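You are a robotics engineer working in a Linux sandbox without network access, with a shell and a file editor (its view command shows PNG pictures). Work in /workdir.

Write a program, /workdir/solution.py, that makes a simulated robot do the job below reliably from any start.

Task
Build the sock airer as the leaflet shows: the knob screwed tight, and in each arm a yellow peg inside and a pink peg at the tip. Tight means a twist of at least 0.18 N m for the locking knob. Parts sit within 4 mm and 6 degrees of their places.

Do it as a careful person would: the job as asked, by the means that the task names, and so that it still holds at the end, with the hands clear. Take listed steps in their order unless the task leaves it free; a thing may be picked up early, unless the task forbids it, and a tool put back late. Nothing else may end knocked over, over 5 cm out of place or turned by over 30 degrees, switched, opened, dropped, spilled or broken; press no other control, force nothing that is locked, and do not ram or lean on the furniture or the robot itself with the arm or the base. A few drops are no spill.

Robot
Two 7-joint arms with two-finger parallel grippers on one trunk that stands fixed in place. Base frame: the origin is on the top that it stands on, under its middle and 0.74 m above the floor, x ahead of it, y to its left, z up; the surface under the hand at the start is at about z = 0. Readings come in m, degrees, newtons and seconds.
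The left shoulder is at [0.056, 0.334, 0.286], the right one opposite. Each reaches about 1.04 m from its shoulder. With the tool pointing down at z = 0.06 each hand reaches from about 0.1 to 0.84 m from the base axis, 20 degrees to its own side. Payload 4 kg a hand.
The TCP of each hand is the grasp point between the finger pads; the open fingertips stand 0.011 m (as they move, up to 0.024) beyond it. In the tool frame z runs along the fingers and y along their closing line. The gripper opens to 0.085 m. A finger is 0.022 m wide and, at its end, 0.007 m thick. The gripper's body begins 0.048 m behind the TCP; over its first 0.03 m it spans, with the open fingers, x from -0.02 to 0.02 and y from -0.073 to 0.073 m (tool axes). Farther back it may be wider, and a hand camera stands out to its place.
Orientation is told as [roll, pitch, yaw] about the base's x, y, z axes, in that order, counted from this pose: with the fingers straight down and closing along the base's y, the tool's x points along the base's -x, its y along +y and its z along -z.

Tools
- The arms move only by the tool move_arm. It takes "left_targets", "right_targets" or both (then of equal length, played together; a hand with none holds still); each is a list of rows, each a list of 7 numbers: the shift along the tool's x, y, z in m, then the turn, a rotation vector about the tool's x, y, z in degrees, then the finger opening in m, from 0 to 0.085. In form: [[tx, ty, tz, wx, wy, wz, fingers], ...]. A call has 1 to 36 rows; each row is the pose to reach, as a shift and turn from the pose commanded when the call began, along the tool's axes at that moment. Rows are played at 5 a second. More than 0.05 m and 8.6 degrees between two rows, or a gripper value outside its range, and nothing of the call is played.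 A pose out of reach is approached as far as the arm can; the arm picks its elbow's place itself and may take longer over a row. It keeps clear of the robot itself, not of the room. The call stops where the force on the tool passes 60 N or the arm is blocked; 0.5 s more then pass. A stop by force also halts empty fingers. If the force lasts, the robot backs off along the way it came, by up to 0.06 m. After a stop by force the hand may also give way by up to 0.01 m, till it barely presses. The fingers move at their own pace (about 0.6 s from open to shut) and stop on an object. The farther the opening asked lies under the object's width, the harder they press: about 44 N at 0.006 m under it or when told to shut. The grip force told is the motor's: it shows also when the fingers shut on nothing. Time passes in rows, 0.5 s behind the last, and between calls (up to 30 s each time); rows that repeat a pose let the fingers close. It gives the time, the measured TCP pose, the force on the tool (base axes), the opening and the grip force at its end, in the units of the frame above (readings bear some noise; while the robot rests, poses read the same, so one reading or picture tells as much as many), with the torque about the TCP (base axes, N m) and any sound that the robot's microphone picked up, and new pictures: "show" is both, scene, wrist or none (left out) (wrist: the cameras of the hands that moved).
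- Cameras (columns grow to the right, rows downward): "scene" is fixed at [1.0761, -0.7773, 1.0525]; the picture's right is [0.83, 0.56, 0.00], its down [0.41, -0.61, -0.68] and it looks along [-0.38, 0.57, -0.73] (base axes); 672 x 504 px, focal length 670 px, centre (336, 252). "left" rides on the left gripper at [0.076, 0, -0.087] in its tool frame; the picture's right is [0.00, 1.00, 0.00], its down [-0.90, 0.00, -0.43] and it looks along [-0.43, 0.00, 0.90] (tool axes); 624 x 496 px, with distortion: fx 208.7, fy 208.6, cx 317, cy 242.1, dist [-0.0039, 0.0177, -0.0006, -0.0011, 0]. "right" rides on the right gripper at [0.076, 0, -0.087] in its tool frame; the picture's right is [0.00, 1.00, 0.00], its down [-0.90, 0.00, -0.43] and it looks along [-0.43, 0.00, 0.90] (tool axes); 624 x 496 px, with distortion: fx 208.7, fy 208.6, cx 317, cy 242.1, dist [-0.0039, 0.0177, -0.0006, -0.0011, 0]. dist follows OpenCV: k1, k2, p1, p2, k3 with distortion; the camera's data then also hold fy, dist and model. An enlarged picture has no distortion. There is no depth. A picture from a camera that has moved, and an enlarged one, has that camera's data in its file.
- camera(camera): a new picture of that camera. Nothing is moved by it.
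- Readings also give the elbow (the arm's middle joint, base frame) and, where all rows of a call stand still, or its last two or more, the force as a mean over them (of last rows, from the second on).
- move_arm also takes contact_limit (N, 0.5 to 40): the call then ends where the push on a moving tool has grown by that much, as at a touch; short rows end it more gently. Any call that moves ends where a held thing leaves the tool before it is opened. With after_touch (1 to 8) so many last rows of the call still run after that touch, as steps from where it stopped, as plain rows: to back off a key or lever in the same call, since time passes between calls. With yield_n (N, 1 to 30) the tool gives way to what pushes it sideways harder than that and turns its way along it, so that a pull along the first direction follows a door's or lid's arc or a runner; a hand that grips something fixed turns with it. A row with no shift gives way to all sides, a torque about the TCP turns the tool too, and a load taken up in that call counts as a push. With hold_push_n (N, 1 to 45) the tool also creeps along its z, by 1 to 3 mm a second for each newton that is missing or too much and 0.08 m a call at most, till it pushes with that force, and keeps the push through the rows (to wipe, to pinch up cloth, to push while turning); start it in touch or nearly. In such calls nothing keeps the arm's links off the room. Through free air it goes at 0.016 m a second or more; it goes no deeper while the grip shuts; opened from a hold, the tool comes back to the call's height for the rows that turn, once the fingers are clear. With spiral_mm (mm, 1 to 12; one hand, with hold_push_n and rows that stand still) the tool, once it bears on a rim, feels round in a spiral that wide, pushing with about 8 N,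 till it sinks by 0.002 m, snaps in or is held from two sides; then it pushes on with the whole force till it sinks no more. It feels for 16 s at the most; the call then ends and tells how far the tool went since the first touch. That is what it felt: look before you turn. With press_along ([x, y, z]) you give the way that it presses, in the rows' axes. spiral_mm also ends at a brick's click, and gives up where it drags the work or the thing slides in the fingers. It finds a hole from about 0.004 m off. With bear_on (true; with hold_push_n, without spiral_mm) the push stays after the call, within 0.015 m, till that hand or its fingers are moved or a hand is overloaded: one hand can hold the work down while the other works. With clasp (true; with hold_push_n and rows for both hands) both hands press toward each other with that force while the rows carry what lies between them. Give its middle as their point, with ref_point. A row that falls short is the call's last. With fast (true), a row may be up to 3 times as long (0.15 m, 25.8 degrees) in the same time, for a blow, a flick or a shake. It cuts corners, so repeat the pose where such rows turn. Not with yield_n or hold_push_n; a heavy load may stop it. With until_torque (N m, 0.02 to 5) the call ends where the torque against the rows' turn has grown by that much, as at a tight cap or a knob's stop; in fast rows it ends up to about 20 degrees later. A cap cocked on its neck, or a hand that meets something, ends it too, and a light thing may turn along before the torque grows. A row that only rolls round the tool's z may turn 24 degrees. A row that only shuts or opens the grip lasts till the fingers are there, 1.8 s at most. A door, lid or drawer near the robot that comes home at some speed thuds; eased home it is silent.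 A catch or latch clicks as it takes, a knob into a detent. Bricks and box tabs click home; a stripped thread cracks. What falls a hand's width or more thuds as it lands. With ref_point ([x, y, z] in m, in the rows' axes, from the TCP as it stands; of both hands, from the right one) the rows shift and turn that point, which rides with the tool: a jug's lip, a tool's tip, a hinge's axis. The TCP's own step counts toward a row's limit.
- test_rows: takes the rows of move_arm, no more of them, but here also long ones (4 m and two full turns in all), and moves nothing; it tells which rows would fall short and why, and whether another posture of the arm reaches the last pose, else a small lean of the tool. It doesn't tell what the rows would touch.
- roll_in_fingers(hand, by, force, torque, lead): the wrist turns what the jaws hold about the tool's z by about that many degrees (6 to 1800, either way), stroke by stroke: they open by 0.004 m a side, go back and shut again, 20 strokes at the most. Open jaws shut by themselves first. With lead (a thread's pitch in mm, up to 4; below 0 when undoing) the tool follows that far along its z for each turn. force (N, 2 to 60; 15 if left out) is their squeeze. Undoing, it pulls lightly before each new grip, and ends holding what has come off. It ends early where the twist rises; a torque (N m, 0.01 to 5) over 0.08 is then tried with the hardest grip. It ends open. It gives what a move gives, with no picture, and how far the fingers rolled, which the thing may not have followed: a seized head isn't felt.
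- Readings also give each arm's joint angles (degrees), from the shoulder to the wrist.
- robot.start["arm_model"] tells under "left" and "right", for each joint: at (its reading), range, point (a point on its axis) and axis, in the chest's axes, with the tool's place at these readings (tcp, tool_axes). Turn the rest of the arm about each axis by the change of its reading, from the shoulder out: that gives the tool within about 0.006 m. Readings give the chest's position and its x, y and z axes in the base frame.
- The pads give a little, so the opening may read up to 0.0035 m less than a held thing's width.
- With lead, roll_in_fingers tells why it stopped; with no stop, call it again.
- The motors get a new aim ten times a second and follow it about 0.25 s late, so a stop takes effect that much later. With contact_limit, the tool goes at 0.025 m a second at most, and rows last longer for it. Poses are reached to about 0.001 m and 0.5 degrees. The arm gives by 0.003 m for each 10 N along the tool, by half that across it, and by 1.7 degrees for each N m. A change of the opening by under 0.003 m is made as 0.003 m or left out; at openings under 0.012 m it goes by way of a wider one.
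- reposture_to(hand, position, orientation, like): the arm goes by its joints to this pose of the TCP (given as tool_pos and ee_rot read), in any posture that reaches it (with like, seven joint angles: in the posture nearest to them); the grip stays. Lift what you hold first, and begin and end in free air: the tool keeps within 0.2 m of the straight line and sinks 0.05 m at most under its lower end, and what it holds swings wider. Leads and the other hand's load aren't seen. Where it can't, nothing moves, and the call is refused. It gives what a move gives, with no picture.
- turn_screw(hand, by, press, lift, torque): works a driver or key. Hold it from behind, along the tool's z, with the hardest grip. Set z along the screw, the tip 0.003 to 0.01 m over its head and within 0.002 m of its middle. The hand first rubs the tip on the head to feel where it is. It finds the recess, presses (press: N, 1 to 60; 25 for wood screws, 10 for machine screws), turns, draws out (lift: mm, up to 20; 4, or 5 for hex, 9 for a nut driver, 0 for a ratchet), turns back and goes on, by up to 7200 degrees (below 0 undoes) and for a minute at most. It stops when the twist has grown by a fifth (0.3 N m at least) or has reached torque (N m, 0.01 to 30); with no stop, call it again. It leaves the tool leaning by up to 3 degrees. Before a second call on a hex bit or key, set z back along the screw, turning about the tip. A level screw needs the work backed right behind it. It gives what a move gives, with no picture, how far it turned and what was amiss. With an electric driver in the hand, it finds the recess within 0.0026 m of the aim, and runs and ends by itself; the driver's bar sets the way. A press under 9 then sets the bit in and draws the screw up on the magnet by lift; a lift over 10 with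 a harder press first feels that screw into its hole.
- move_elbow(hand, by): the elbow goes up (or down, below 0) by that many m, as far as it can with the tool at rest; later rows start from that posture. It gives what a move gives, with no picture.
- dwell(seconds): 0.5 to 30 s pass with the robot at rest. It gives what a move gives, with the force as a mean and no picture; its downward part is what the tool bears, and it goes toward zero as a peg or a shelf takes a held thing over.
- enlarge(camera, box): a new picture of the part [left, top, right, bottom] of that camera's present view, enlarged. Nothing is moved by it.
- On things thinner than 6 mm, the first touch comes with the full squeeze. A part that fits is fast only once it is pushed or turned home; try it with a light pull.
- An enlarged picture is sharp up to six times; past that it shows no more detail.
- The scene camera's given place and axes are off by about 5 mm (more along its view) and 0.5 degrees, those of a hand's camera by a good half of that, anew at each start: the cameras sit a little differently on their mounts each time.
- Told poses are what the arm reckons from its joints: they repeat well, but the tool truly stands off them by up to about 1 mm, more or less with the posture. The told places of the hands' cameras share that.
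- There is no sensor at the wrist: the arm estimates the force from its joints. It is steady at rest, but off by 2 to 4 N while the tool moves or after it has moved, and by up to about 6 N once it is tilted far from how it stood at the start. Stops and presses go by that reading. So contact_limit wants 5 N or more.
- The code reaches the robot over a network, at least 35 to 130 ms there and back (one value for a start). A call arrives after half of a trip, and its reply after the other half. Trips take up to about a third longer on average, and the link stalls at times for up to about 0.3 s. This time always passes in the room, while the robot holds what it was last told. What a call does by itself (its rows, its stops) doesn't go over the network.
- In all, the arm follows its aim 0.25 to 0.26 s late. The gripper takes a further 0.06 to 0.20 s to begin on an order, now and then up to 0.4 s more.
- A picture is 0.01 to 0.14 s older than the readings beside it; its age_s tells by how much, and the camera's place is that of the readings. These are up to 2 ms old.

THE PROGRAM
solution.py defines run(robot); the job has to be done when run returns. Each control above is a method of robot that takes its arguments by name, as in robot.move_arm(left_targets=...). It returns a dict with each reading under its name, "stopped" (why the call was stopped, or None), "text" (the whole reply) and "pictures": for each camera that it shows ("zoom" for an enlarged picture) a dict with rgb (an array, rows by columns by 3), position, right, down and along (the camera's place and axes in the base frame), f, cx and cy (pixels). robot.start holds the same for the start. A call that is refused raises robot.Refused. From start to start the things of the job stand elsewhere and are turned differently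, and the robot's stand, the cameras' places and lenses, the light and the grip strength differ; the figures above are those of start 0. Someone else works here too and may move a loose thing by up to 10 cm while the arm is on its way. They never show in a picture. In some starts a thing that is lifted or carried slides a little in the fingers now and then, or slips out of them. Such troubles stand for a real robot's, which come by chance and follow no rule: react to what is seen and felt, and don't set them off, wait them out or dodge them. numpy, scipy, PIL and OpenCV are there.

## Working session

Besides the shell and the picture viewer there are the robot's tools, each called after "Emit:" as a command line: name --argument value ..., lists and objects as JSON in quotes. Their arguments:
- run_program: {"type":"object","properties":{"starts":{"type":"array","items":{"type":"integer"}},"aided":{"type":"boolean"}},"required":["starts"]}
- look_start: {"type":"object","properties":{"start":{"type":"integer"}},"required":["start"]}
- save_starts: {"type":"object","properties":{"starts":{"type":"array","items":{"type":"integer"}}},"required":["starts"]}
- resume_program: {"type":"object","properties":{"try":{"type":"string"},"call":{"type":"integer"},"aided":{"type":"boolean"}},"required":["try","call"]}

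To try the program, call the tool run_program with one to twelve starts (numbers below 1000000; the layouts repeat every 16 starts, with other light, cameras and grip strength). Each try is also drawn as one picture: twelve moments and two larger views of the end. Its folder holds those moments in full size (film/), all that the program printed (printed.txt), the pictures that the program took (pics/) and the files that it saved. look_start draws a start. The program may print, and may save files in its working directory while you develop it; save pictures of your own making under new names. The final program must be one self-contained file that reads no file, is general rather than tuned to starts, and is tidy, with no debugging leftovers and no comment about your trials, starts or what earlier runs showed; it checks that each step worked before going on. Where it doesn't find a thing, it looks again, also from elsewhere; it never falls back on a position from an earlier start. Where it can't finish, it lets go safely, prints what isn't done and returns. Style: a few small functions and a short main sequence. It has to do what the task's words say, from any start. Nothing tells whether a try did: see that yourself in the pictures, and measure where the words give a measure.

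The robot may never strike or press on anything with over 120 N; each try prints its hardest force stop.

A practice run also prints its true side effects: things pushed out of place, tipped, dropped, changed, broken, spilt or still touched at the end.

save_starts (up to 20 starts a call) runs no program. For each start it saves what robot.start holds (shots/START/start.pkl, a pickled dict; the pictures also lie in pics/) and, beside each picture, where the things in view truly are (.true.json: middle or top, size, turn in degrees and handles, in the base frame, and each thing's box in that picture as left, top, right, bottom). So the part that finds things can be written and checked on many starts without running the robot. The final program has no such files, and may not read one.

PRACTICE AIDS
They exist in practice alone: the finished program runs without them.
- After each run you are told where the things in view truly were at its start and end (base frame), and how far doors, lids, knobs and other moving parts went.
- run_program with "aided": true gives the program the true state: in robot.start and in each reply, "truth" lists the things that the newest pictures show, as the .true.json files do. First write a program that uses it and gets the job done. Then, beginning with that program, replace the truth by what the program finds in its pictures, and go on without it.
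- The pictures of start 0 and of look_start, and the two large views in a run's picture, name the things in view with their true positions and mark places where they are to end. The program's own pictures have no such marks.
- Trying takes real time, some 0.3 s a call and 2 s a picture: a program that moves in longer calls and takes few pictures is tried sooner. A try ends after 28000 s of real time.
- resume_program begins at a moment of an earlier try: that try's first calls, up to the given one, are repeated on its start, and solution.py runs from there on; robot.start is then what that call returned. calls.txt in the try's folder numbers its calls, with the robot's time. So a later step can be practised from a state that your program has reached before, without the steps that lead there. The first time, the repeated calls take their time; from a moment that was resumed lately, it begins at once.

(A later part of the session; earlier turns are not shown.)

```bash
cd /workdir && cat src/00_head.py src/10_geometry.py src/15_models.py
```

```text
"""Builds the sock airer: hub, six arms, locking knob, six yellow and six pink pegs.

Every thing is a solid model that is fitted to the edges in the hand cameras' pictures. A part is
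gripped where there is room, passed to the other hand if it lies the wrong way up, measured against
its seat in one picture, pushed home and looked at again. Poses are 4 x 4 matrices in the base frame,
in metres; the models' dimensions are in millimetres.
"""
import itertools
from collections import namedtuple
from functools import cached_property, lru_cache

import cv2
import numpy as np
from scipy import ndimage
from scipy.spatial import ConvexHull
from scipy.spatial.transform import Rotation

MM = 0.001
X, Y, Z = np.eye(3)
DOWN = np.diag([-1.0, 1.0, -1.0])


# ---------------------------------------------------------------- rigid motions

def turn(axis, degrees):
    """Rotation matrix about an axis."""
    return cv2.Rodrigues(unit(axis) * np.radians(degrees))[0]


def rotvec(R):
    return Rotation.from_matrix(R).as_rotvec()


def unit(v):
    v = np.asarray(v, float)
    return v / np.maximum(np.linalg.norm(v, axis=-1, keepdims=True), 1e-12)


def pose(position=(0, 0, 0), R=np.eye(3)):
    T = np.eye(4)
    T[:3, :3], T[:3, 3] = R, position
    return T


def upright(position, yaw=0.0):
    return pose(position, turn(Z, yaw))


def pointing(position, z):
    """Some pose whose z axis has the given direction."""
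    z = unit(z)
    y = unit(np.cross(z, X if abs(z[0]) < 0.9 else Y))
    return pose(position, np.c_[np.cross(y, z), y, z])


def inverse(T):
    return pose(-T[:3, :3].T @ T[:3, 3], T[:3, :3].T)


def apply(T, points):
    return np.asarray(points) @ T[:3, :3].T + T[:3, 3]


def shifted(T, by):
    """The pose moved by a vector of the base frame."""
    return pose(T[:3, 3] + by, T[:3, :3])


def nudged(T, x):
    """The pose shifted by x[:3] and turned about its own origin by x[3:], in base axes."""
    return pose(T[:3, 3] + x[:3], cv2.Rodrigues(np.array(x[3:], float))[0] @ T[:3, :3])


def difference(A, B):
    """The nudge that takes pose B to pose A."""
    return np.r_[A[:3, 3] - B[:3, 3], rotvec(A[:3, :3] @ B[:3, :3].T)]


def gap(A, B):
    """Distance in metres and angle in degrees between two poses."""
    x = difference(A, B)
    return np.linalg.norm(x[:3]), np.degrees(np.linalg.norm(x[3:]))


def yaw_of(T):
    return np.degrees(np.arctan2(T[1, 0], T[0, 0]))


def tilt_of(T):
    return np.degrees(np.arccos(np.clip(T[2, 2], -1, 1)))


# ---------------------------------------------------------------- solids

Edges = namedtuple("Edges", "points along n1 n2 sharp")


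class Solid:
    """A union of convex pieces, each given by its corners in mm.

    Rims are the outlines of holes in flat faces, counter-clockwise as seen from outside.
    """

    def __init__(self, pieces, rims=(), step=2.0):
        self.hulls = [ConvexHull(np.asarray(piece) * MM) for piece in pieces]
        self.rims, self.step = [np.asarray(rim) * MM for rim in rims], step * MM
        planes = [np.unique(hull.equations.round(6), axis=0) for hull in self.hulls]
        self.planes = np.vstack(planes)
        self.first_plane = np.cumsum([0] + [len(p) for p in planes[:-1]])
        self.corners = np.vstack([hull.points[hull.vertices] for hull in self.hulls])
        self.middle, self.half = (self.corners.min(axis=0) + self.corners.max(axis=0)) / 2, np.ptp(self.corners, axis=0) / 2
        self.radius = np.linalg.norm(self.corners - self.middle, axis=1).max()

    def distance(self, points):
        """Signed distance of points from the solid; outside it is a lower bound."""
        height = points @ self.planes[:, :3].T + self.planes[:, 3]
        return np.maximum.reduceat(height, self.first_plane, axis=1).min(axis=1)

    def nearest(self, points, limit):
        """The least distance of the points from the solid, up to a limit."""
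        points = points[np.all(np.abs(points - self.middle) < self.half + max(limit, 0), axis=1)]
        return min(limit, self.distance(points).min()) if len(points) else limit

    def hides(self, points, eye, margin=0.0):
        """Whether the solid, grown by a margin, lies between each point and the eye."""
        height = points @ self.planes[:, :3].T + self.planes[:, 3] - margin
        slope = (eye - points) @ self.planes[:, :3].T
        slope[np.abs(slope) < 1e-12] = 1e-12
        crossing = -height / slope
        enter = np.maximum.reduceat(np.where(slope < 0, crossing, 0.0), self.first_plane, axis=1)
        leave = np.minimum.reduceat(np.where(slope > 0, crossing, 1.0), self.first_plane, axis=1)
        return np.any(np.minimum(leave, 1.0) > np.maximum(enter, 0.0), axis=1)

    def _sample(self, lines):
        rows = []
        for a, b, n1, n2 in lines:
            count = int(np.ceil(np.linalg.norm(b - a) / self.step))
            rows += [np.r_[a + (b - a) * (k + 0.5) / count, (b - a) / count, n1, n2] for k in range(count)]
        return np.array(rows).reshape(-1, 4, 3)

    @cached_property
    def edges(self):
        """Points along the outer edges, each with its stretch of edge and the two faces' normals."""
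        lines = []
        for hull in self.hulls:
            normals = hull.equations[:, :3]
            for i, k in np.ndindex(hull.neighbors.shape):
                j = hull.neighbors[i, k]
                if i < j and normals[i] @ normals[j] < 0.99999:
                    lines.append((*hull.points[np.delete(hull.simplices[i], k)], normals[i], normals[j]))
        rows = self._sample(lines)
        points, _, n1, n2 = rows.transpose(1, 0, 2)
        free = np.minimum(self.distance(points + MM * (0.2 * n1 - 0.05 * n2)),
                          self.distance(points + MM * (0.2 * n2 - 0.05 * n1))) > 0
        sharp = np.sum(n1 * n2, axis=1)[free] < np.cos(np.radians(38))
        rims = self._sample((a, b, *[unit(np.cross(rim[1] - rim[0], rim[2] - rim[1]))] * 2)
                            for rim in self.rims for a, b in zip(rim, np.roll(rim, -1, axis=0)))
        return Edges(*np.vstack([rows[free], rims]).transpose(1, 0, 2), np.r_[sharp, np.ones(len(rims), bool)])

    @cached_property
    def skin(self):
        """Corners and edge points, thinned out: they stand for the solid in tests for room."""
        points = np.vstack([self.corners, self.edges.points])
        return points[np.sort(np.unique(np.round(points / self.step), axis=0, return_index=True)[1])]


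def rect(x0, x1, half_y, z):
    return np.array([[x0, -half_y, z], [x1, -half_y, z], [x1, half_y, z], [x0, half_y, z]], float)


def box(x0, x1, y0, y1, z0, z1):
    return np.array([[x, y, z] for x in (x0, x1) for y in (y0, y1) for z in (z0, z1)], float)


def loft(*sections):
    """Corners of a stack of rectangles (x0, x1, half_y, z)."""
    return np.vstack([rect(*section) for section in sections])


def lathe(*profile, sides=24):
    """Corners of a stack of regular polygons (radius, z); a hexagon's radius goes to its flats."""
    angle = (np.arange(sides) + 0.5) * 2 * np.pi / sides
    scale = 1 / np.cos(np.pi / 6) if sides == 6 else 1.0
    return np.vstack([np.c_[scale * r * np.cos(angle), scale * r * np.sin(angle), np.full(sides, z)]
                      for r, z in profile])


def rounded(corners, radius):
    """Corners of a box with rounded edges."""
    octant = [[np.cos(a) * np.cos(e), np.sin(a) * np.cos(e), np.sin(e)]
              for e in np.radians([0, 30, 60]) for a in np.radians([0, 30, 60, 90])] + [Z]
    outward = np.sign(corners - corners.mean(axis=0))
    return np.vstack([c + radius * s * (np.array(octant) - 1) for c, s in zip(corners, outward)])


def sixfold(corners):
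    return [corners @ turn(Z, 60 * k).T for k in range(6)]


def tray(half_x, half_y):
    """Floor and four walls."""
    return [box(-half_x + 3, half_x - 3, -half_y + 3, half_y - 3, 0, 4)] + [
        piece * flip for flip in (1, [-1, -1, 1])
        for piece in (box(half_x - 5, half_x, -half_y, half_y, 3, 14), box(-half_x, half_x, half_y - 5, half_y, 3, 14))]


# ---------------------------------------------------------------- the things

COLLAR_TOP, STUD_TOP, HUB_HEIGHT, BAR_HEIGHT, SOCKET_RADIUS = 104.6, 154.4, 26.0, 10.0, 22.75
INNER_HOLE, OUTER_HOLE = 49.9, 91.8
SLOTS = [(x, y) for x in (-5, 40, 85) for y in (-66, -22, 22, 66)]
HOLDER_TOP = 38.0

STAND = Solid([lathe((78, 0), (79.4, 0.8), (80, 2.4), (80, 8.4), (79.4, 9.8), (78, 10.4), (9, 16.4), sides=48),
               lathe((9, 12), (9, 102)), lathe((15, 100.6), (15, COLLAR_TOP)),
               lathe((7.5, 103), (7.5, 127.8), (5.5, 130.4), sides=6), lathe((4, 129), (4, 152.4), (3, STUD_TOP))])
HUB = Solid([lathe((15.25, 0), (15.25, HUB_HEIGHT), sides=6)] + sixfold(box(12, 30.75, -8, 8, 0, HUB_HEIGHT)),
            [lathe((7.8, HUB_HEIGHT), sides=6), lathe((7.8, 0), sides=6)[::-1]]
            + sixfold(rect(SOCKET_RADIUS - 6.5, SOCKET_RADIUS + 6.5, 6.5, HUB_HEIGHT)))
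ARM = Solid([[[x, side * y, z] for x, y in ((-6, 7), (36, 9.5), (101.8, 9.5), (106.8, 5))
              for side in (-1, 1) for z in (0, BAR_HEIGHT)],
             loft((-5, 5, 5, 1), (-5, 5, 5, -18), (-3.55, 3.55, 3.55, -21))],
            [rect(x - 7.1, x + 7.1, 4.6, z)[::way] for x in (INNER_HOLE, OUTER_HOLE)
             for z, way in ((BAR_HEIGHT, 1), (0, -1))])
KNOB = Solid([lathe((27, 0), (27, 4), sides=48), lathe((16.5, 1), (16.5, 22), (12, 26), sides=32)])
PEG = Solid([rounded(box(-10.5, 10.5, -6, 6, 0, 15), 2),
             loft((-6.5, 6.5, 4, 1), (-6.5, 6.5, 4, -24), (-3.55, 3.55, 2.75, -33))], step=1.5)
PEG_TRAY = Solid(tray(137.5, 112.5) + [box(-26, 106, -90, 90, 3, HOLDER_TOP)],
                 [rect(x - 4.6, x + 4.6, 7.1, HOLDER_TOP) + [0, y, 0] for x, y in SLOTS], step=6)
ARM_TRAY = Solid(tray(147.5, 97.5) + [box(-123, 123, y - 4, y + 4, 3, 28) for y in (-30, 50)], step=6)
LEAFLET = Solid([loft((-195, 2, 210, 0), (-160, -150, 210, 265))], step=10)
COLUMN, UPPER_ARM, FOREARM = (Solid([lathe((radius, -40), (radius, length + 40), sides=10)], step=20)
                              for radius, length in ((52, 286), (58, 421), (55, 314)))


def fingertip(opening):
    """How far the fingertips stand beyond the TCP, in mm, at an opening in mm."""
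    return 24 - 57.15 + np.sqrt(57.15 ** 2 - (opening / 2 - 5.85) ** 2)


@lru_cache(maxsize=None)
def gripper(opening):
    """The hand in its tool frame at an opening in whole mm: fingers, palm, cameras and wrist."""
    tip, y = fingertip(opening), opening / 2
    finger = [box(-11, 11, y, y + 6.5, tip - 37.5, tip), box(-7.5, 7.5, y + 6, y + 13.5, tip - 38, tip - 5),
              np.vstack([box(-14, 14, y, y + 16, tip - 38, tip - 36), box(-14, 14, y, y + 31, tip - 52, tip - 46)]),
              np.vstack([box(-14, 14, y + 18, y + 31, tip - 52, tip - 48), box(-14, 14, 45, 68, -95, -70)]),
              np.vstack([box(-18, 18, y, y + 14, tip - 48, tip - 44), box(-20, 20, 6, 20, -88, -70)])]
    body = [loft((-18, 18, 18, -49), (-20, 20, 42, -80), (-20, 20, 42, -100)),
            lathe((34, -98), (40, -108), (40, -290), sides=10), box(-53, -28, -15, 15, -120, -83),
            box(36, 82, -46, 46, -160, -136), loft((72, 97, 13, -104), (36, 75, 13, -128), (84, 88, 13, -92))]
    return Solid(finger + [piece * [1, -1, 1] for piece in finger] + body, step=5)


class Body:
    """A thing in the room: its solid, its pose and, where it has a telling one, its colour."""

    def __init__(self, solid, T, colour=None):
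        self.solid, self.T, self.colour = solid, T, colour

    @property
    def middle(self):
        return apply(self.T, self.solid.middle)

    @property
    def bottom(self):
        return apply(self.T, self.solid.corners)[:, 2].min()

    def at(self, T):
        return Body(self.solid, T, self.colour)


def clearance(body, others, limit):
    """The least distance from a body to the others and to the table, up to a limit."""
    least, local = min(limit, body.bottom), inverse(body.T)
    for other in others:
        D = local @ other.T
        outside = np.maximum(np.abs(apply(D, other.solid.middle) - body.solid.middle) - body.solid.half, 0)
        if np.linalg.norm(outside) < other.solid.radius + limit:
            least = body.solid.nearest(apply(D, other.solid.skin), least)
            least = other.solid.nearest(apply(inverse(D), body.solid.skin), least)
    return least
```

```bash
cd /workdir && cat src/20_vision.py src/30_kinematics.py
```

```text
# ---------------------------------------------------------------- pictures and model fitting

def ramp(value, low, high):
    return np.clip((value - low) / (high - low), 0, 1)


class View:
    """A picture without distortion, its camera's pose, and the hands that stood in the way."""

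    def __init__(self, picture, mount=np.eye(4), hands=()):
        axes = Rotation.from_matrix(np.c_[picture["right"], picture["down"], picture["along"]]).as_matrix()
        self.told = pose(picture["position"], axes)
        self.T, self.hands = self.told @ mount, list(hands)
        self.f, self.centre = picture["f"], np.array([picture["cx"], picture["cy"]]) - 0.5
        self.image = cv2.GaussianBlur(picture["rgb"].astype(np.float32), (0, 0), 0.8)
        self.size = np.array(self.image.shape[1::-1])
        self.tints, self.ridge_maps = {}, {}

    @property
    def eye(self):
        return self.T[:3, 3]

    def project(self, points):
        p = apply(inverse(self.T), points)
        return self.f * p[..., :2] / np.maximum(p[..., 2:], 1e-3) + self.centre

    def shows(self, uv, border=4):
        return np.all((uv > border) & (uv < self.size - 1 - border), axis=-1)

    def pixels_per_mm(self, point):
        return self.f * MM / np.linalg.norm(point - self.eye)

    def rays(self, uv):
        uv = np.asarray(uv, float)
        return unit(np.concatenate([(uv - self.centre) / self.f, np.ones_like(uv[..., :1])], axis=-1) @ self.T[:3, :3].T)

    def ground(self, uv, z):
        """Where the pixels' rays come down to a height."""
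        rays = self.rays(uv)
        return self.eye + rays * (z - self.eye[2]) / np.minimum(rays[..., 2:], -0.05)

    def cover(self, bodies, margin):
        """A coarse mask of the pixels whose view of the table the bodies block."""
        uv = np.stack(np.meshgrid(*(np.arange(0, length, 4) + 1.5 for length in self.size)), axis=2)
        mask = hidden(self.ground(uv, 0.0).reshape(-1, 3), self.eye, bodies, margin).reshape(uv.shape[:2])
        return np.kron(mask, np.ones((4, 4), bool))[:self.size[1], :self.size[0]]

    @cached_property
    def tone(self):
        """A picture in which the green table is dark, grey things lighter and white ones lightest."""
        r, g = np.log(self.image[..., 0] + 12), np.log(self.image[..., 1] + 12)
        return r + 1.5 * np.minimum(r - g, 0.1)

    def ridges(self, slack):
        """At half size and for twelve directions: how surely an edge runs that way within slack pixels."""
        if slack not in self.ridge_maps:
            small = cv2.pyrDown(self.image)
            gx, gy = (cv2.Sobel(small, -1, *order) / (8 * (small.mean(axis=2, keepdims=True) + 40)) for order in ((1, 0), (0, 1)))
            whole = np.sum(gx ** 2 + gy ** 2, axis=2) + 1e-9
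            across = [np.sum((gx * np.cos(a) - gy * np.sin(a)) ** 2, axis=2) for a in np.radians(np.arange(0, 180, 15))]
            sure = [ramp(part / whole, 0.8, 0.93) * whole / (whole + 0.05 ** 2) for part in across]
            self.ridge_maps[slack] = np.array([cv2.GaussianBlur(cv2.dilate(layer, np.ones((3, 3)), iterations=slack // 2),
                                                                (0, 0), 0.5 + slack / 3) for layer in sure])
        return self.ridge_maps[slack]

    def tint(self, colour):
        """For each pixel, from 0 to 1, how surely it has that colour."""
        if colour not in self.tints:
            r, g, b = np.moveaxis(self.image / (self.image.max(axis=2, keepdims=True) + 12), 2, 0)
            tint = {"yellow": lambda: ramp(np.minimum(r + 0.05, g + 0.1) - b, 0.33, 0.43),
                    "pink": lambda: ramp(np.minimum(r - g, r + b - 2 * g), 0.07, 0.12),
                    "blue": lambda: ramp(b - np.maximum(r, g), 0.1, 0.22)}[colour]().astype(np.float32)
            glare = self.image.min(axis=2) > 205
            self.tints[colour] = np.where(glare, cv2.morphologyEx(tint, cv2.MORPH_CLOSE, np.ones((9, 9))), tint)
        return self.tints[colour]


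def sample(image, uv):
    uv = uv.astype(np.float32)
    return cv2.remap(image, uv[..., 0], uv[..., 1], cv2.INTER_LINEAR, borderMode=cv2.BORDER_REPLICATE)


def hidden(points, eye, bodies, margin=0.5 * MM):
    """Whether any of the bodies lies between each point and the eye."""
    result = np.zeros(len(points), bool)
    rays = points - eye
    for body in bodies:
        along = np.clip((rays @ (body.middle - eye)) / np.sum(rays * rays, axis=1), 0, 1)
        near = np.linalg.norm(eye + along[:, None] * rays - body.middle, axis=1) < body.solid.radius + margin
        near &= ~result
        if near.any():
            local = inverse(body.T)
            result[near] = body.solid.hides(apply(local, points[near]), apply(local, eye), margin)
    return result


def visible_edges(body, view, others):
    """The body's edge points that the view should show, and which of them are on an outline."""
    edges, eye = body.solid.edges, apply(inverse(body.T), view.eye)
    sight = unit(eye - edges.points)
    face1, face2 = np.sum(sight * edges.n1, axis=1), np.sum(sight * edges.n2, axis=1)
    outline = face1 * face2 < 0
    i = np.flatnonzero(outline | (edges.sharp & (np.minimum(face1, face2) > 0.08)))
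    i = i[view.shows(view.project(apply(body.T, edges.points[i])))]
    i = i[~body.solid.hides(edges.points[i], eye, -0.03 * MM)]
    i = i[~hidden(apply(body.T, edges.points[i]), view.eye, [*others, *view.hands])]
    return i, outline[i]


Match = namedtuple("Match", "slope offset weight found length")


def match_edges(body, view, visible, sigma):
    """Looks across each visible edge point for the picture's edge, some sigma pixels to either side.

    Gives the pixels that the point moves for a nudge of the body, the pixels that it should move,
    a weight, how well an edge was found there (0 to 1) and the pixels of edge that it stands for.
    """
    (i, outline), edges, R = visible, body.solid.edges, body.T[:3, :3]
    points = apply(body.T, edges.points[i])
    uv = view.project(points)
    tangent = view.project(points + edges.along[i] @ R.T) - uv
    length, tangent = np.linalg.norm(tangent, axis=1), unit(tangent)
    normal = tangent[:, ::-1] * [-1, 1]
    local = apply(inverse(view.T), points)
    slope = np.c_[normal, -np.sum(normal * local[:, :2], axis=1) / local[:, 2]] @ view.T[:3, :3].T
    slope *= view.f / local[:, 2:]
    outward = np.where(np.sum(slope * ((edges.n1 + edges.n2)[i] @ R.T), axis=1) < 0, -1, 1)[:, None]
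    normal, slope = normal * outward, slope * outward

    steps = np.arange(-int(2.5 * sigma + 4), int(2.5 * sigma + 4) + 1)
    line = uv[:, None] + steps[:, None] * normal[:, None]
    profile = sum(sample(view.image, line + k * tangent[:, None]) for k in (-1.5, 0, 1.5)) / 3
    gradient = np.linalg.norm(profile[:, 2:] - profile[:, :-2], axis=2) / 2
    before, here, after = gradient[:, :-2], gradient[:, 1:-1], gradient[:, 2:]
    peak = (here >= before) & (here > after)
    offset = steps[2:-2] + peak * 0.5 * (before - after) / np.minimum(before - 2 * here + after, -1e-6)
    contrast = (here / (profile[:, 2:-2].mean(axis=2) + 40)) ** 2
    found = contrast / (contrast + 0.025 ** 2)
    if body.colour:
        tint = sample(view.tint(body.colour), line)
        inner, outer = tint[:, :-4], tint[:, 4:]
        found = np.where(outline[:, None], np.maximum(found * (0.1 + 0.9 * inner) * (1 - 0.4 * outer), inner - outer),
                         found * (0.1 + 0.9 * np.maximum(inner, outer)))
    found = found * peak * np.exp(-0.5 * (offset / sigma) ** 2)
    best = np.arange(len(i)), found.argmax(axis=1)
    length = np.minimum(length, 20) * np.where(outline, 1.0, 0.6)
    return Match(np.c_[slope, np.cross(points - body.T[:3, 3], slope)], offset[best],
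                 found[best] * length / (8 * sigma ** 2), found[best], length)


def robust_step(slope, offset, weight, sigma, stiffness, pull):
    """The nudge that best explains the edge offsets, against a spring that pulls to the prior pose."""
    x = np.zeros(slope.shape[1])
    for k in range(3):
        w = weight / (1 + ((offset - slope @ x) / (sigma * (1.5, 0.8, 0.5)[k])) ** 2)
        x = np.linalg.solve(slope.T @ (slope * w[:, None]) + stiffness, slope.T @ (w * offset) + stiffness @ pull)
    return x


def spring(mm, degrees, axes=np.eye(3)):
    """Stiffness of a prior on a pose, from its spread along and about the given axes."""
    spread = np.r_[np.broadcast_to(mm, 3) * MM, np.radians(np.broadcast_to(degrees, 3))]
    both = np.kron(np.eye(2), axes)
    return both @ np.diag(spread ** -2.0) @ both.T


def search_widths(first, last):
    count = int(np.ceil(np.log(first / last) / np.log(1.6)))
    return [first, *np.geomspace(first, last, count + 1), last]


class Fit(namedtuple("Fit", "T score seen")):
    """A pose, the share of the body's visible edges that were found there, and the mm of edge in view."""

    @property
    def evidence(self):
        return (self.score - 0.35) * self.seen


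def slide(body, view, others, reach, count=1):
    """Slides the body across the view, by up to reach (mm), to places where its edges roughly meet the picture's."""
    (i, outline), edges, scale = visible_edges(body, view, others), body.solid.edges, view.pixels_per_mm(body.middle)
    if not len(i):
        return []
    uv, ahead = (view.project(apply(body.T, edges.points[i] + k * edges.along[i])) for k in (0, 1))
    way = np.rint(np.arctan2(*(ahead - uv).T) / np.pi * 12).astype(int) % 12
    length = np.linalg.norm(ahead - uv, axis=1) / scale * np.where(outline, 1.0, 0.6)
    shifts = np.array(list(itertools.product(np.arange(-reach, reach + 0.1, 1.25), repeat=2)))
    x, y = np.clip(np.rint((uv + scale * shifts[:, None]) / 2).astype(int), 0, view.size // 2 - 1).T
    score = length @ view.ridges(round(0.45 * scale))[way[:, None], y, x] / length.sum()
    places = []
    for _ in range(count):
        best = score.argmax()
        places.append(Fit(shifted(body.T, view.T[:3, :2] @ shifts[best] * MM), score[best], length.sum()))
        score[np.linalg.norm(shifts - shifts[best], axis=1) < 2] = 0
    return places


def fit(body, views, others=(), stiffness=spring(5, 10), search=2.0):
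    """Fits the body's pose to the edges in the views, looking up to about twice search (mm) away."""
    moved, finest = body.at(body.T), 0.15 if len(views) == 1 else 0.3
    for k, width in enumerate(search_widths(search, finest)):
        if k % 2 == 0:
            shown = [(view, visible_edges(moved, view, others)) for view in views]
            shown = [(view, visible) for view, visible in shown if len(visible[0])]
        if not shown:
            return Fit(body.T, 0.0, 0.0)
        scales = [view.pixels_per_mm(moved.middle) for view, _ in shown]
        sigmas = [max(width * scale, 1.2) for scale in scales]
        matches = [match_edges(moved, view, visible, sigma) for (view, visible), sigma in zip(shown, sigmas)]
        slope, offset, weight, found, length = (np.concatenate(column) for column in zip(*matches))
        counts = [len(m.offset) for m in matches]
        moved.T = nudged(moved.T, robust_step(slope, offset, weight, np.repeat(sigmas, counts), stiffness,
                                              difference(body.T, moved.T)))
    return Fit(moved.T, found @ length / length.sum(), np.sum(length / np.repeat(scales, counts)))


def best_fit(body, starts, views, others, stiffness, search, enough=1.0):
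    """The best of the fits from several starting poses; it stops at one that is good enough."""
    fits = []
    for T in starts:
        fits.append(fit(body.at(T), views, others, stiffness, search))
        if fits[-1].score >= enough:
            break
    return max(fits, key=lambda found: found.evidence, default=Fit(body.T, 0.0, 0.0))


def refit(body, view, others, stiffness, reach, turns=()):
    """Fits a body that should be within reach (mm) of its pose, or of that pose turned in one of the given ways."""
    slid = [found for R in (np.eye(3), *turns) for found in
            slide(body.at(pose(body.middle, R @ body.T[:3, :3]) @ pose(-body.solid.middle)), view, others, reach, 3)]
    ray, starts = unit(body.middle - view.eye), []
    give = stiffness[:3, :3] @ ray / (ray @ stiffness[:3, :3] @ ray)
    for found in sorted(slid, key=lambda found: -found.evidence)[:5]:
        starts.append(shifted(found.T, -ray * (give @ (apply(found.T, body.solid.middle) - body.middle))))
    return best_fit(body, [body.T, *starts], [view], others, stiffness, 1.5, 0.93)


def calibrate(body, views, stiffness):
    """How a hand camera truly sits against its told place, from its views of one body at rest."""
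    mount, moved = np.eye(4), body.at(body.T)
    both = np.block([[stiffness, np.zeros((6, 6))], [np.zeros((6, 6)), spring(3, 0.3)]])
    for width in search_widths(3.0, 0.25):
        columns = []
        for view in views:
            view.T = view.told @ mount
            sigma = max(width * view.pixels_per_mm(moved.middle), 1.2)
            m = match_edges(moved, view, visible_edges(moved, view, ()), sigma)
            R, lever = view.told[:3, :3], np.cross(np.eye(3), view.eye - moved.T[:3, 3])
            carried = np.block([[R, lever @ R], [np.zeros((3, 3)), R]])
            columns.append((np.c_[m.slope, -m.slope @ carried], m.offset, m.weight, np.full(len(m.offset), sigma)))
        x = robust_step(*map(np.concatenate, zip(*columns)), both,
                        np.r_[difference(body.T, moved.T), difference(np.eye(4), mount)])
        moved.T, mount = nudged(moved.T, x[:6]), nudged(mount, x[6:])
    for view in views:
        view.T = view.told @ mount
    return mount, moved.T


# ---------------------------------------------------------------- arm kinematics

def turns(axis, radians):
    """Rotation matrices about one axis for an array of angles."""
    K = np.cross(np.eye(3), axis)
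    a = np.asarray(radians)[..., None, None]
    return np.eye(3) + np.sin(a) * K + (1 - np.cos(a)) * (K @ K)


class Kinematics:
    """Forward and inverse kinematics of one arm, for many postures at once."""

    def __init__(self, start, side):
        model = start["arm_model"][side]
        chest = pose(start["chest position"], np.array(start["chest axes"]).T)
        self.limit = np.array(model["range"], float)
        self.axes = unit(model["axis"]) @ chest[:3, :3].T
        self.points = apply(chest, model["point"])
        self.tool = chest @ pose(model["tcp"], np.array(model["tool_axes"]).T)
        tool, points, axes = self.forward(-np.array([model["at"]]))
        self.tool, self.points, self.axes = tool[0], points[0], axes[0]
        self.sign = np.sign(self.axes[:, 1] + self.axes[:, 2])
        self.shoulder = np.r_[self.points[0, :2], self.points[1, 2]]
        self.upper, self.fore, self.hand = np.diff([*self.points[[1, 3, 5], 2], self.tool[2, 3]])

    def forward(self, q):
        """Tool poses, joint places and joint axes for postures in degrees."""
        R, p = np.tile(np.eye(3), (len(q), 1, 1)), np.zeros((len(q), 3))
        points, axes = [], []
        for axis, point, angle in zip(self.axes, self.points, np.radians(q).T):
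            points.append(R @ point + p)
            axes.append(R @ axis)
            R = R @ turns(axis, angle)
            p = points[-1] - R @ point
        T = np.tile(np.eye(4), (len(q), 1, 1))
        T[:, :3, :3], T[:, :3, 3] = R, p
        return T @ self.tool, np.stack(points, 1), np.stack(axes, 1)

    def settle(self, q, T, steps=3):
        """Moves postures onto tool poses by the least joint motion, as the robot does."""
        for _ in range(steps):
            now, points, axes = self.forward(q)
            error = np.c_[T[:, :3, 3] - now[:, :3, 3], rotvec(T[:, :3, :3] @ now[:, :3, :3].transpose(0, 2, 1))]
            J = np.concatenate([np.cross(axes, now[:, None, :3, 3] - points), axes], axis=2)
            move = J @ np.linalg.solve(J.transpose(0, 2, 1) @ J + 1e-5 * np.eye(6), error[..., None])
            q = q + np.clip(np.degrees(move[..., 0]), -20, 20)
        return q

    def solve(self, T, swivel):
        """Postures for tool poses, with the elbow swung from straight up by so many degrees."""
        reach = self.wrists(T)
        length = np.clip(np.linalg.norm(reach, axis=1, keepdims=True), 0.15, self.upper + self.fore - 0.002)
        u = unit(reach)
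        up = unit(Z - u * u[:, 2:])
        out = np.cos(np.radians(swivel))[:, None] * up + np.sin(np.radians(swivel))[:, None] * np.cross(u, up)
        ahead = (self.upper ** 2 - self.fore ** 2 + length ** 2) / (2 * length)
        elbow = ahead * u + np.sqrt(self.upper ** 2 - ahead ** 2) * out
        R, q = np.tile(np.eye(3), (len(T), 1, 1)), []
        for link in (elbow, length * u - elbow, T[:, :3, 2]):
            d = np.einsum("nij,ni->nj", R, unit(link))
            way = np.where(np.sum(d[:, :2] * u[:, :2], axis=1) < -0.1 * np.hypot(d[:, 0], d[:, 1]), -1, 1) if not q else 1
            q += [np.arctan2(way * d[:, 1], way * d[:, 0]), way * np.arccos(np.clip(d[:, 2], -1, 1))]
            R = R @ turns(Z, q[-2]) @ turns(Y, q[-1])
        rest = R.transpose(0, 2, 1) @ T[:, :3, :3] @ self.tool[:3, :3].T
        q.append(np.arctan2(rest[:, 1, 0], rest[:, 0, 0]))
        return self.settle(np.degrees(np.stack(q, 1)) * self.sign, T)

    def margin(self, q, T):
        """Degrees that postures keep from the joints' ends; negative where the pose is missed."""
        missed = np.linalg.norm(self.forward(q)[0][:, :3, 3] - T[:, :3, 3], axis=1) > 0.002
        room = np.minimum(q - self.limit[:, 0], self.limit[:, 1] - q)
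        room[:, 3] = np.minimum(room[:, 3], q[:, 3] - 14)
        return np.where(missed, -90.0, room.min(axis=1))

    def wrists(self, T):
        """Where the wrist stands from the shoulder for tool poses."""
        return T[:, :3, 3] - self.hand * T[:, :3, 2] - self.shoulder

    def stretch(self, T):
        return np.linalg.norm(self.wrists(T), axis=1)

    def within(self, T, near, far):
        """Tool poses moved level, as far as needed, so that the wrist keeps between two distances."""
        wrist, moved = self.wrists(T), T.copy()
        level = np.sqrt(np.maximum(np.clip(self.stretch(T), near, far) ** 2 - wrist[:, 2] ** 2, 0.01))
        moved[:, :2, 3] += unit(wrist[:, :2]) * level[:, None] - wrist[:, :2]
        return moved

    def strain(self, T):
        """A rough cost of tool poses near the table: leaning, stretching and rolling to the wrist's end."""
        stretch, lean = self.stretch(T), np.degrees(np.arccos(np.clip(-T[:, 2, 2], -1, 1)))
        rolled = -np.sum(unit(T[:, :2, 0]) * unit(self.wrists(T)[:, :2]), axis=1)
        cost = (lean / 25) ** 2 + 4 * (ramp(rolled, 0.7, 1) + ramp(stretch, 0.66, 0.72) + ramp(-stretch, -0.33, -0.27))
        return np.where((lean > 56) | (stretch > 0.72) | (stretch < 0.27), np.inf, cost)
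```

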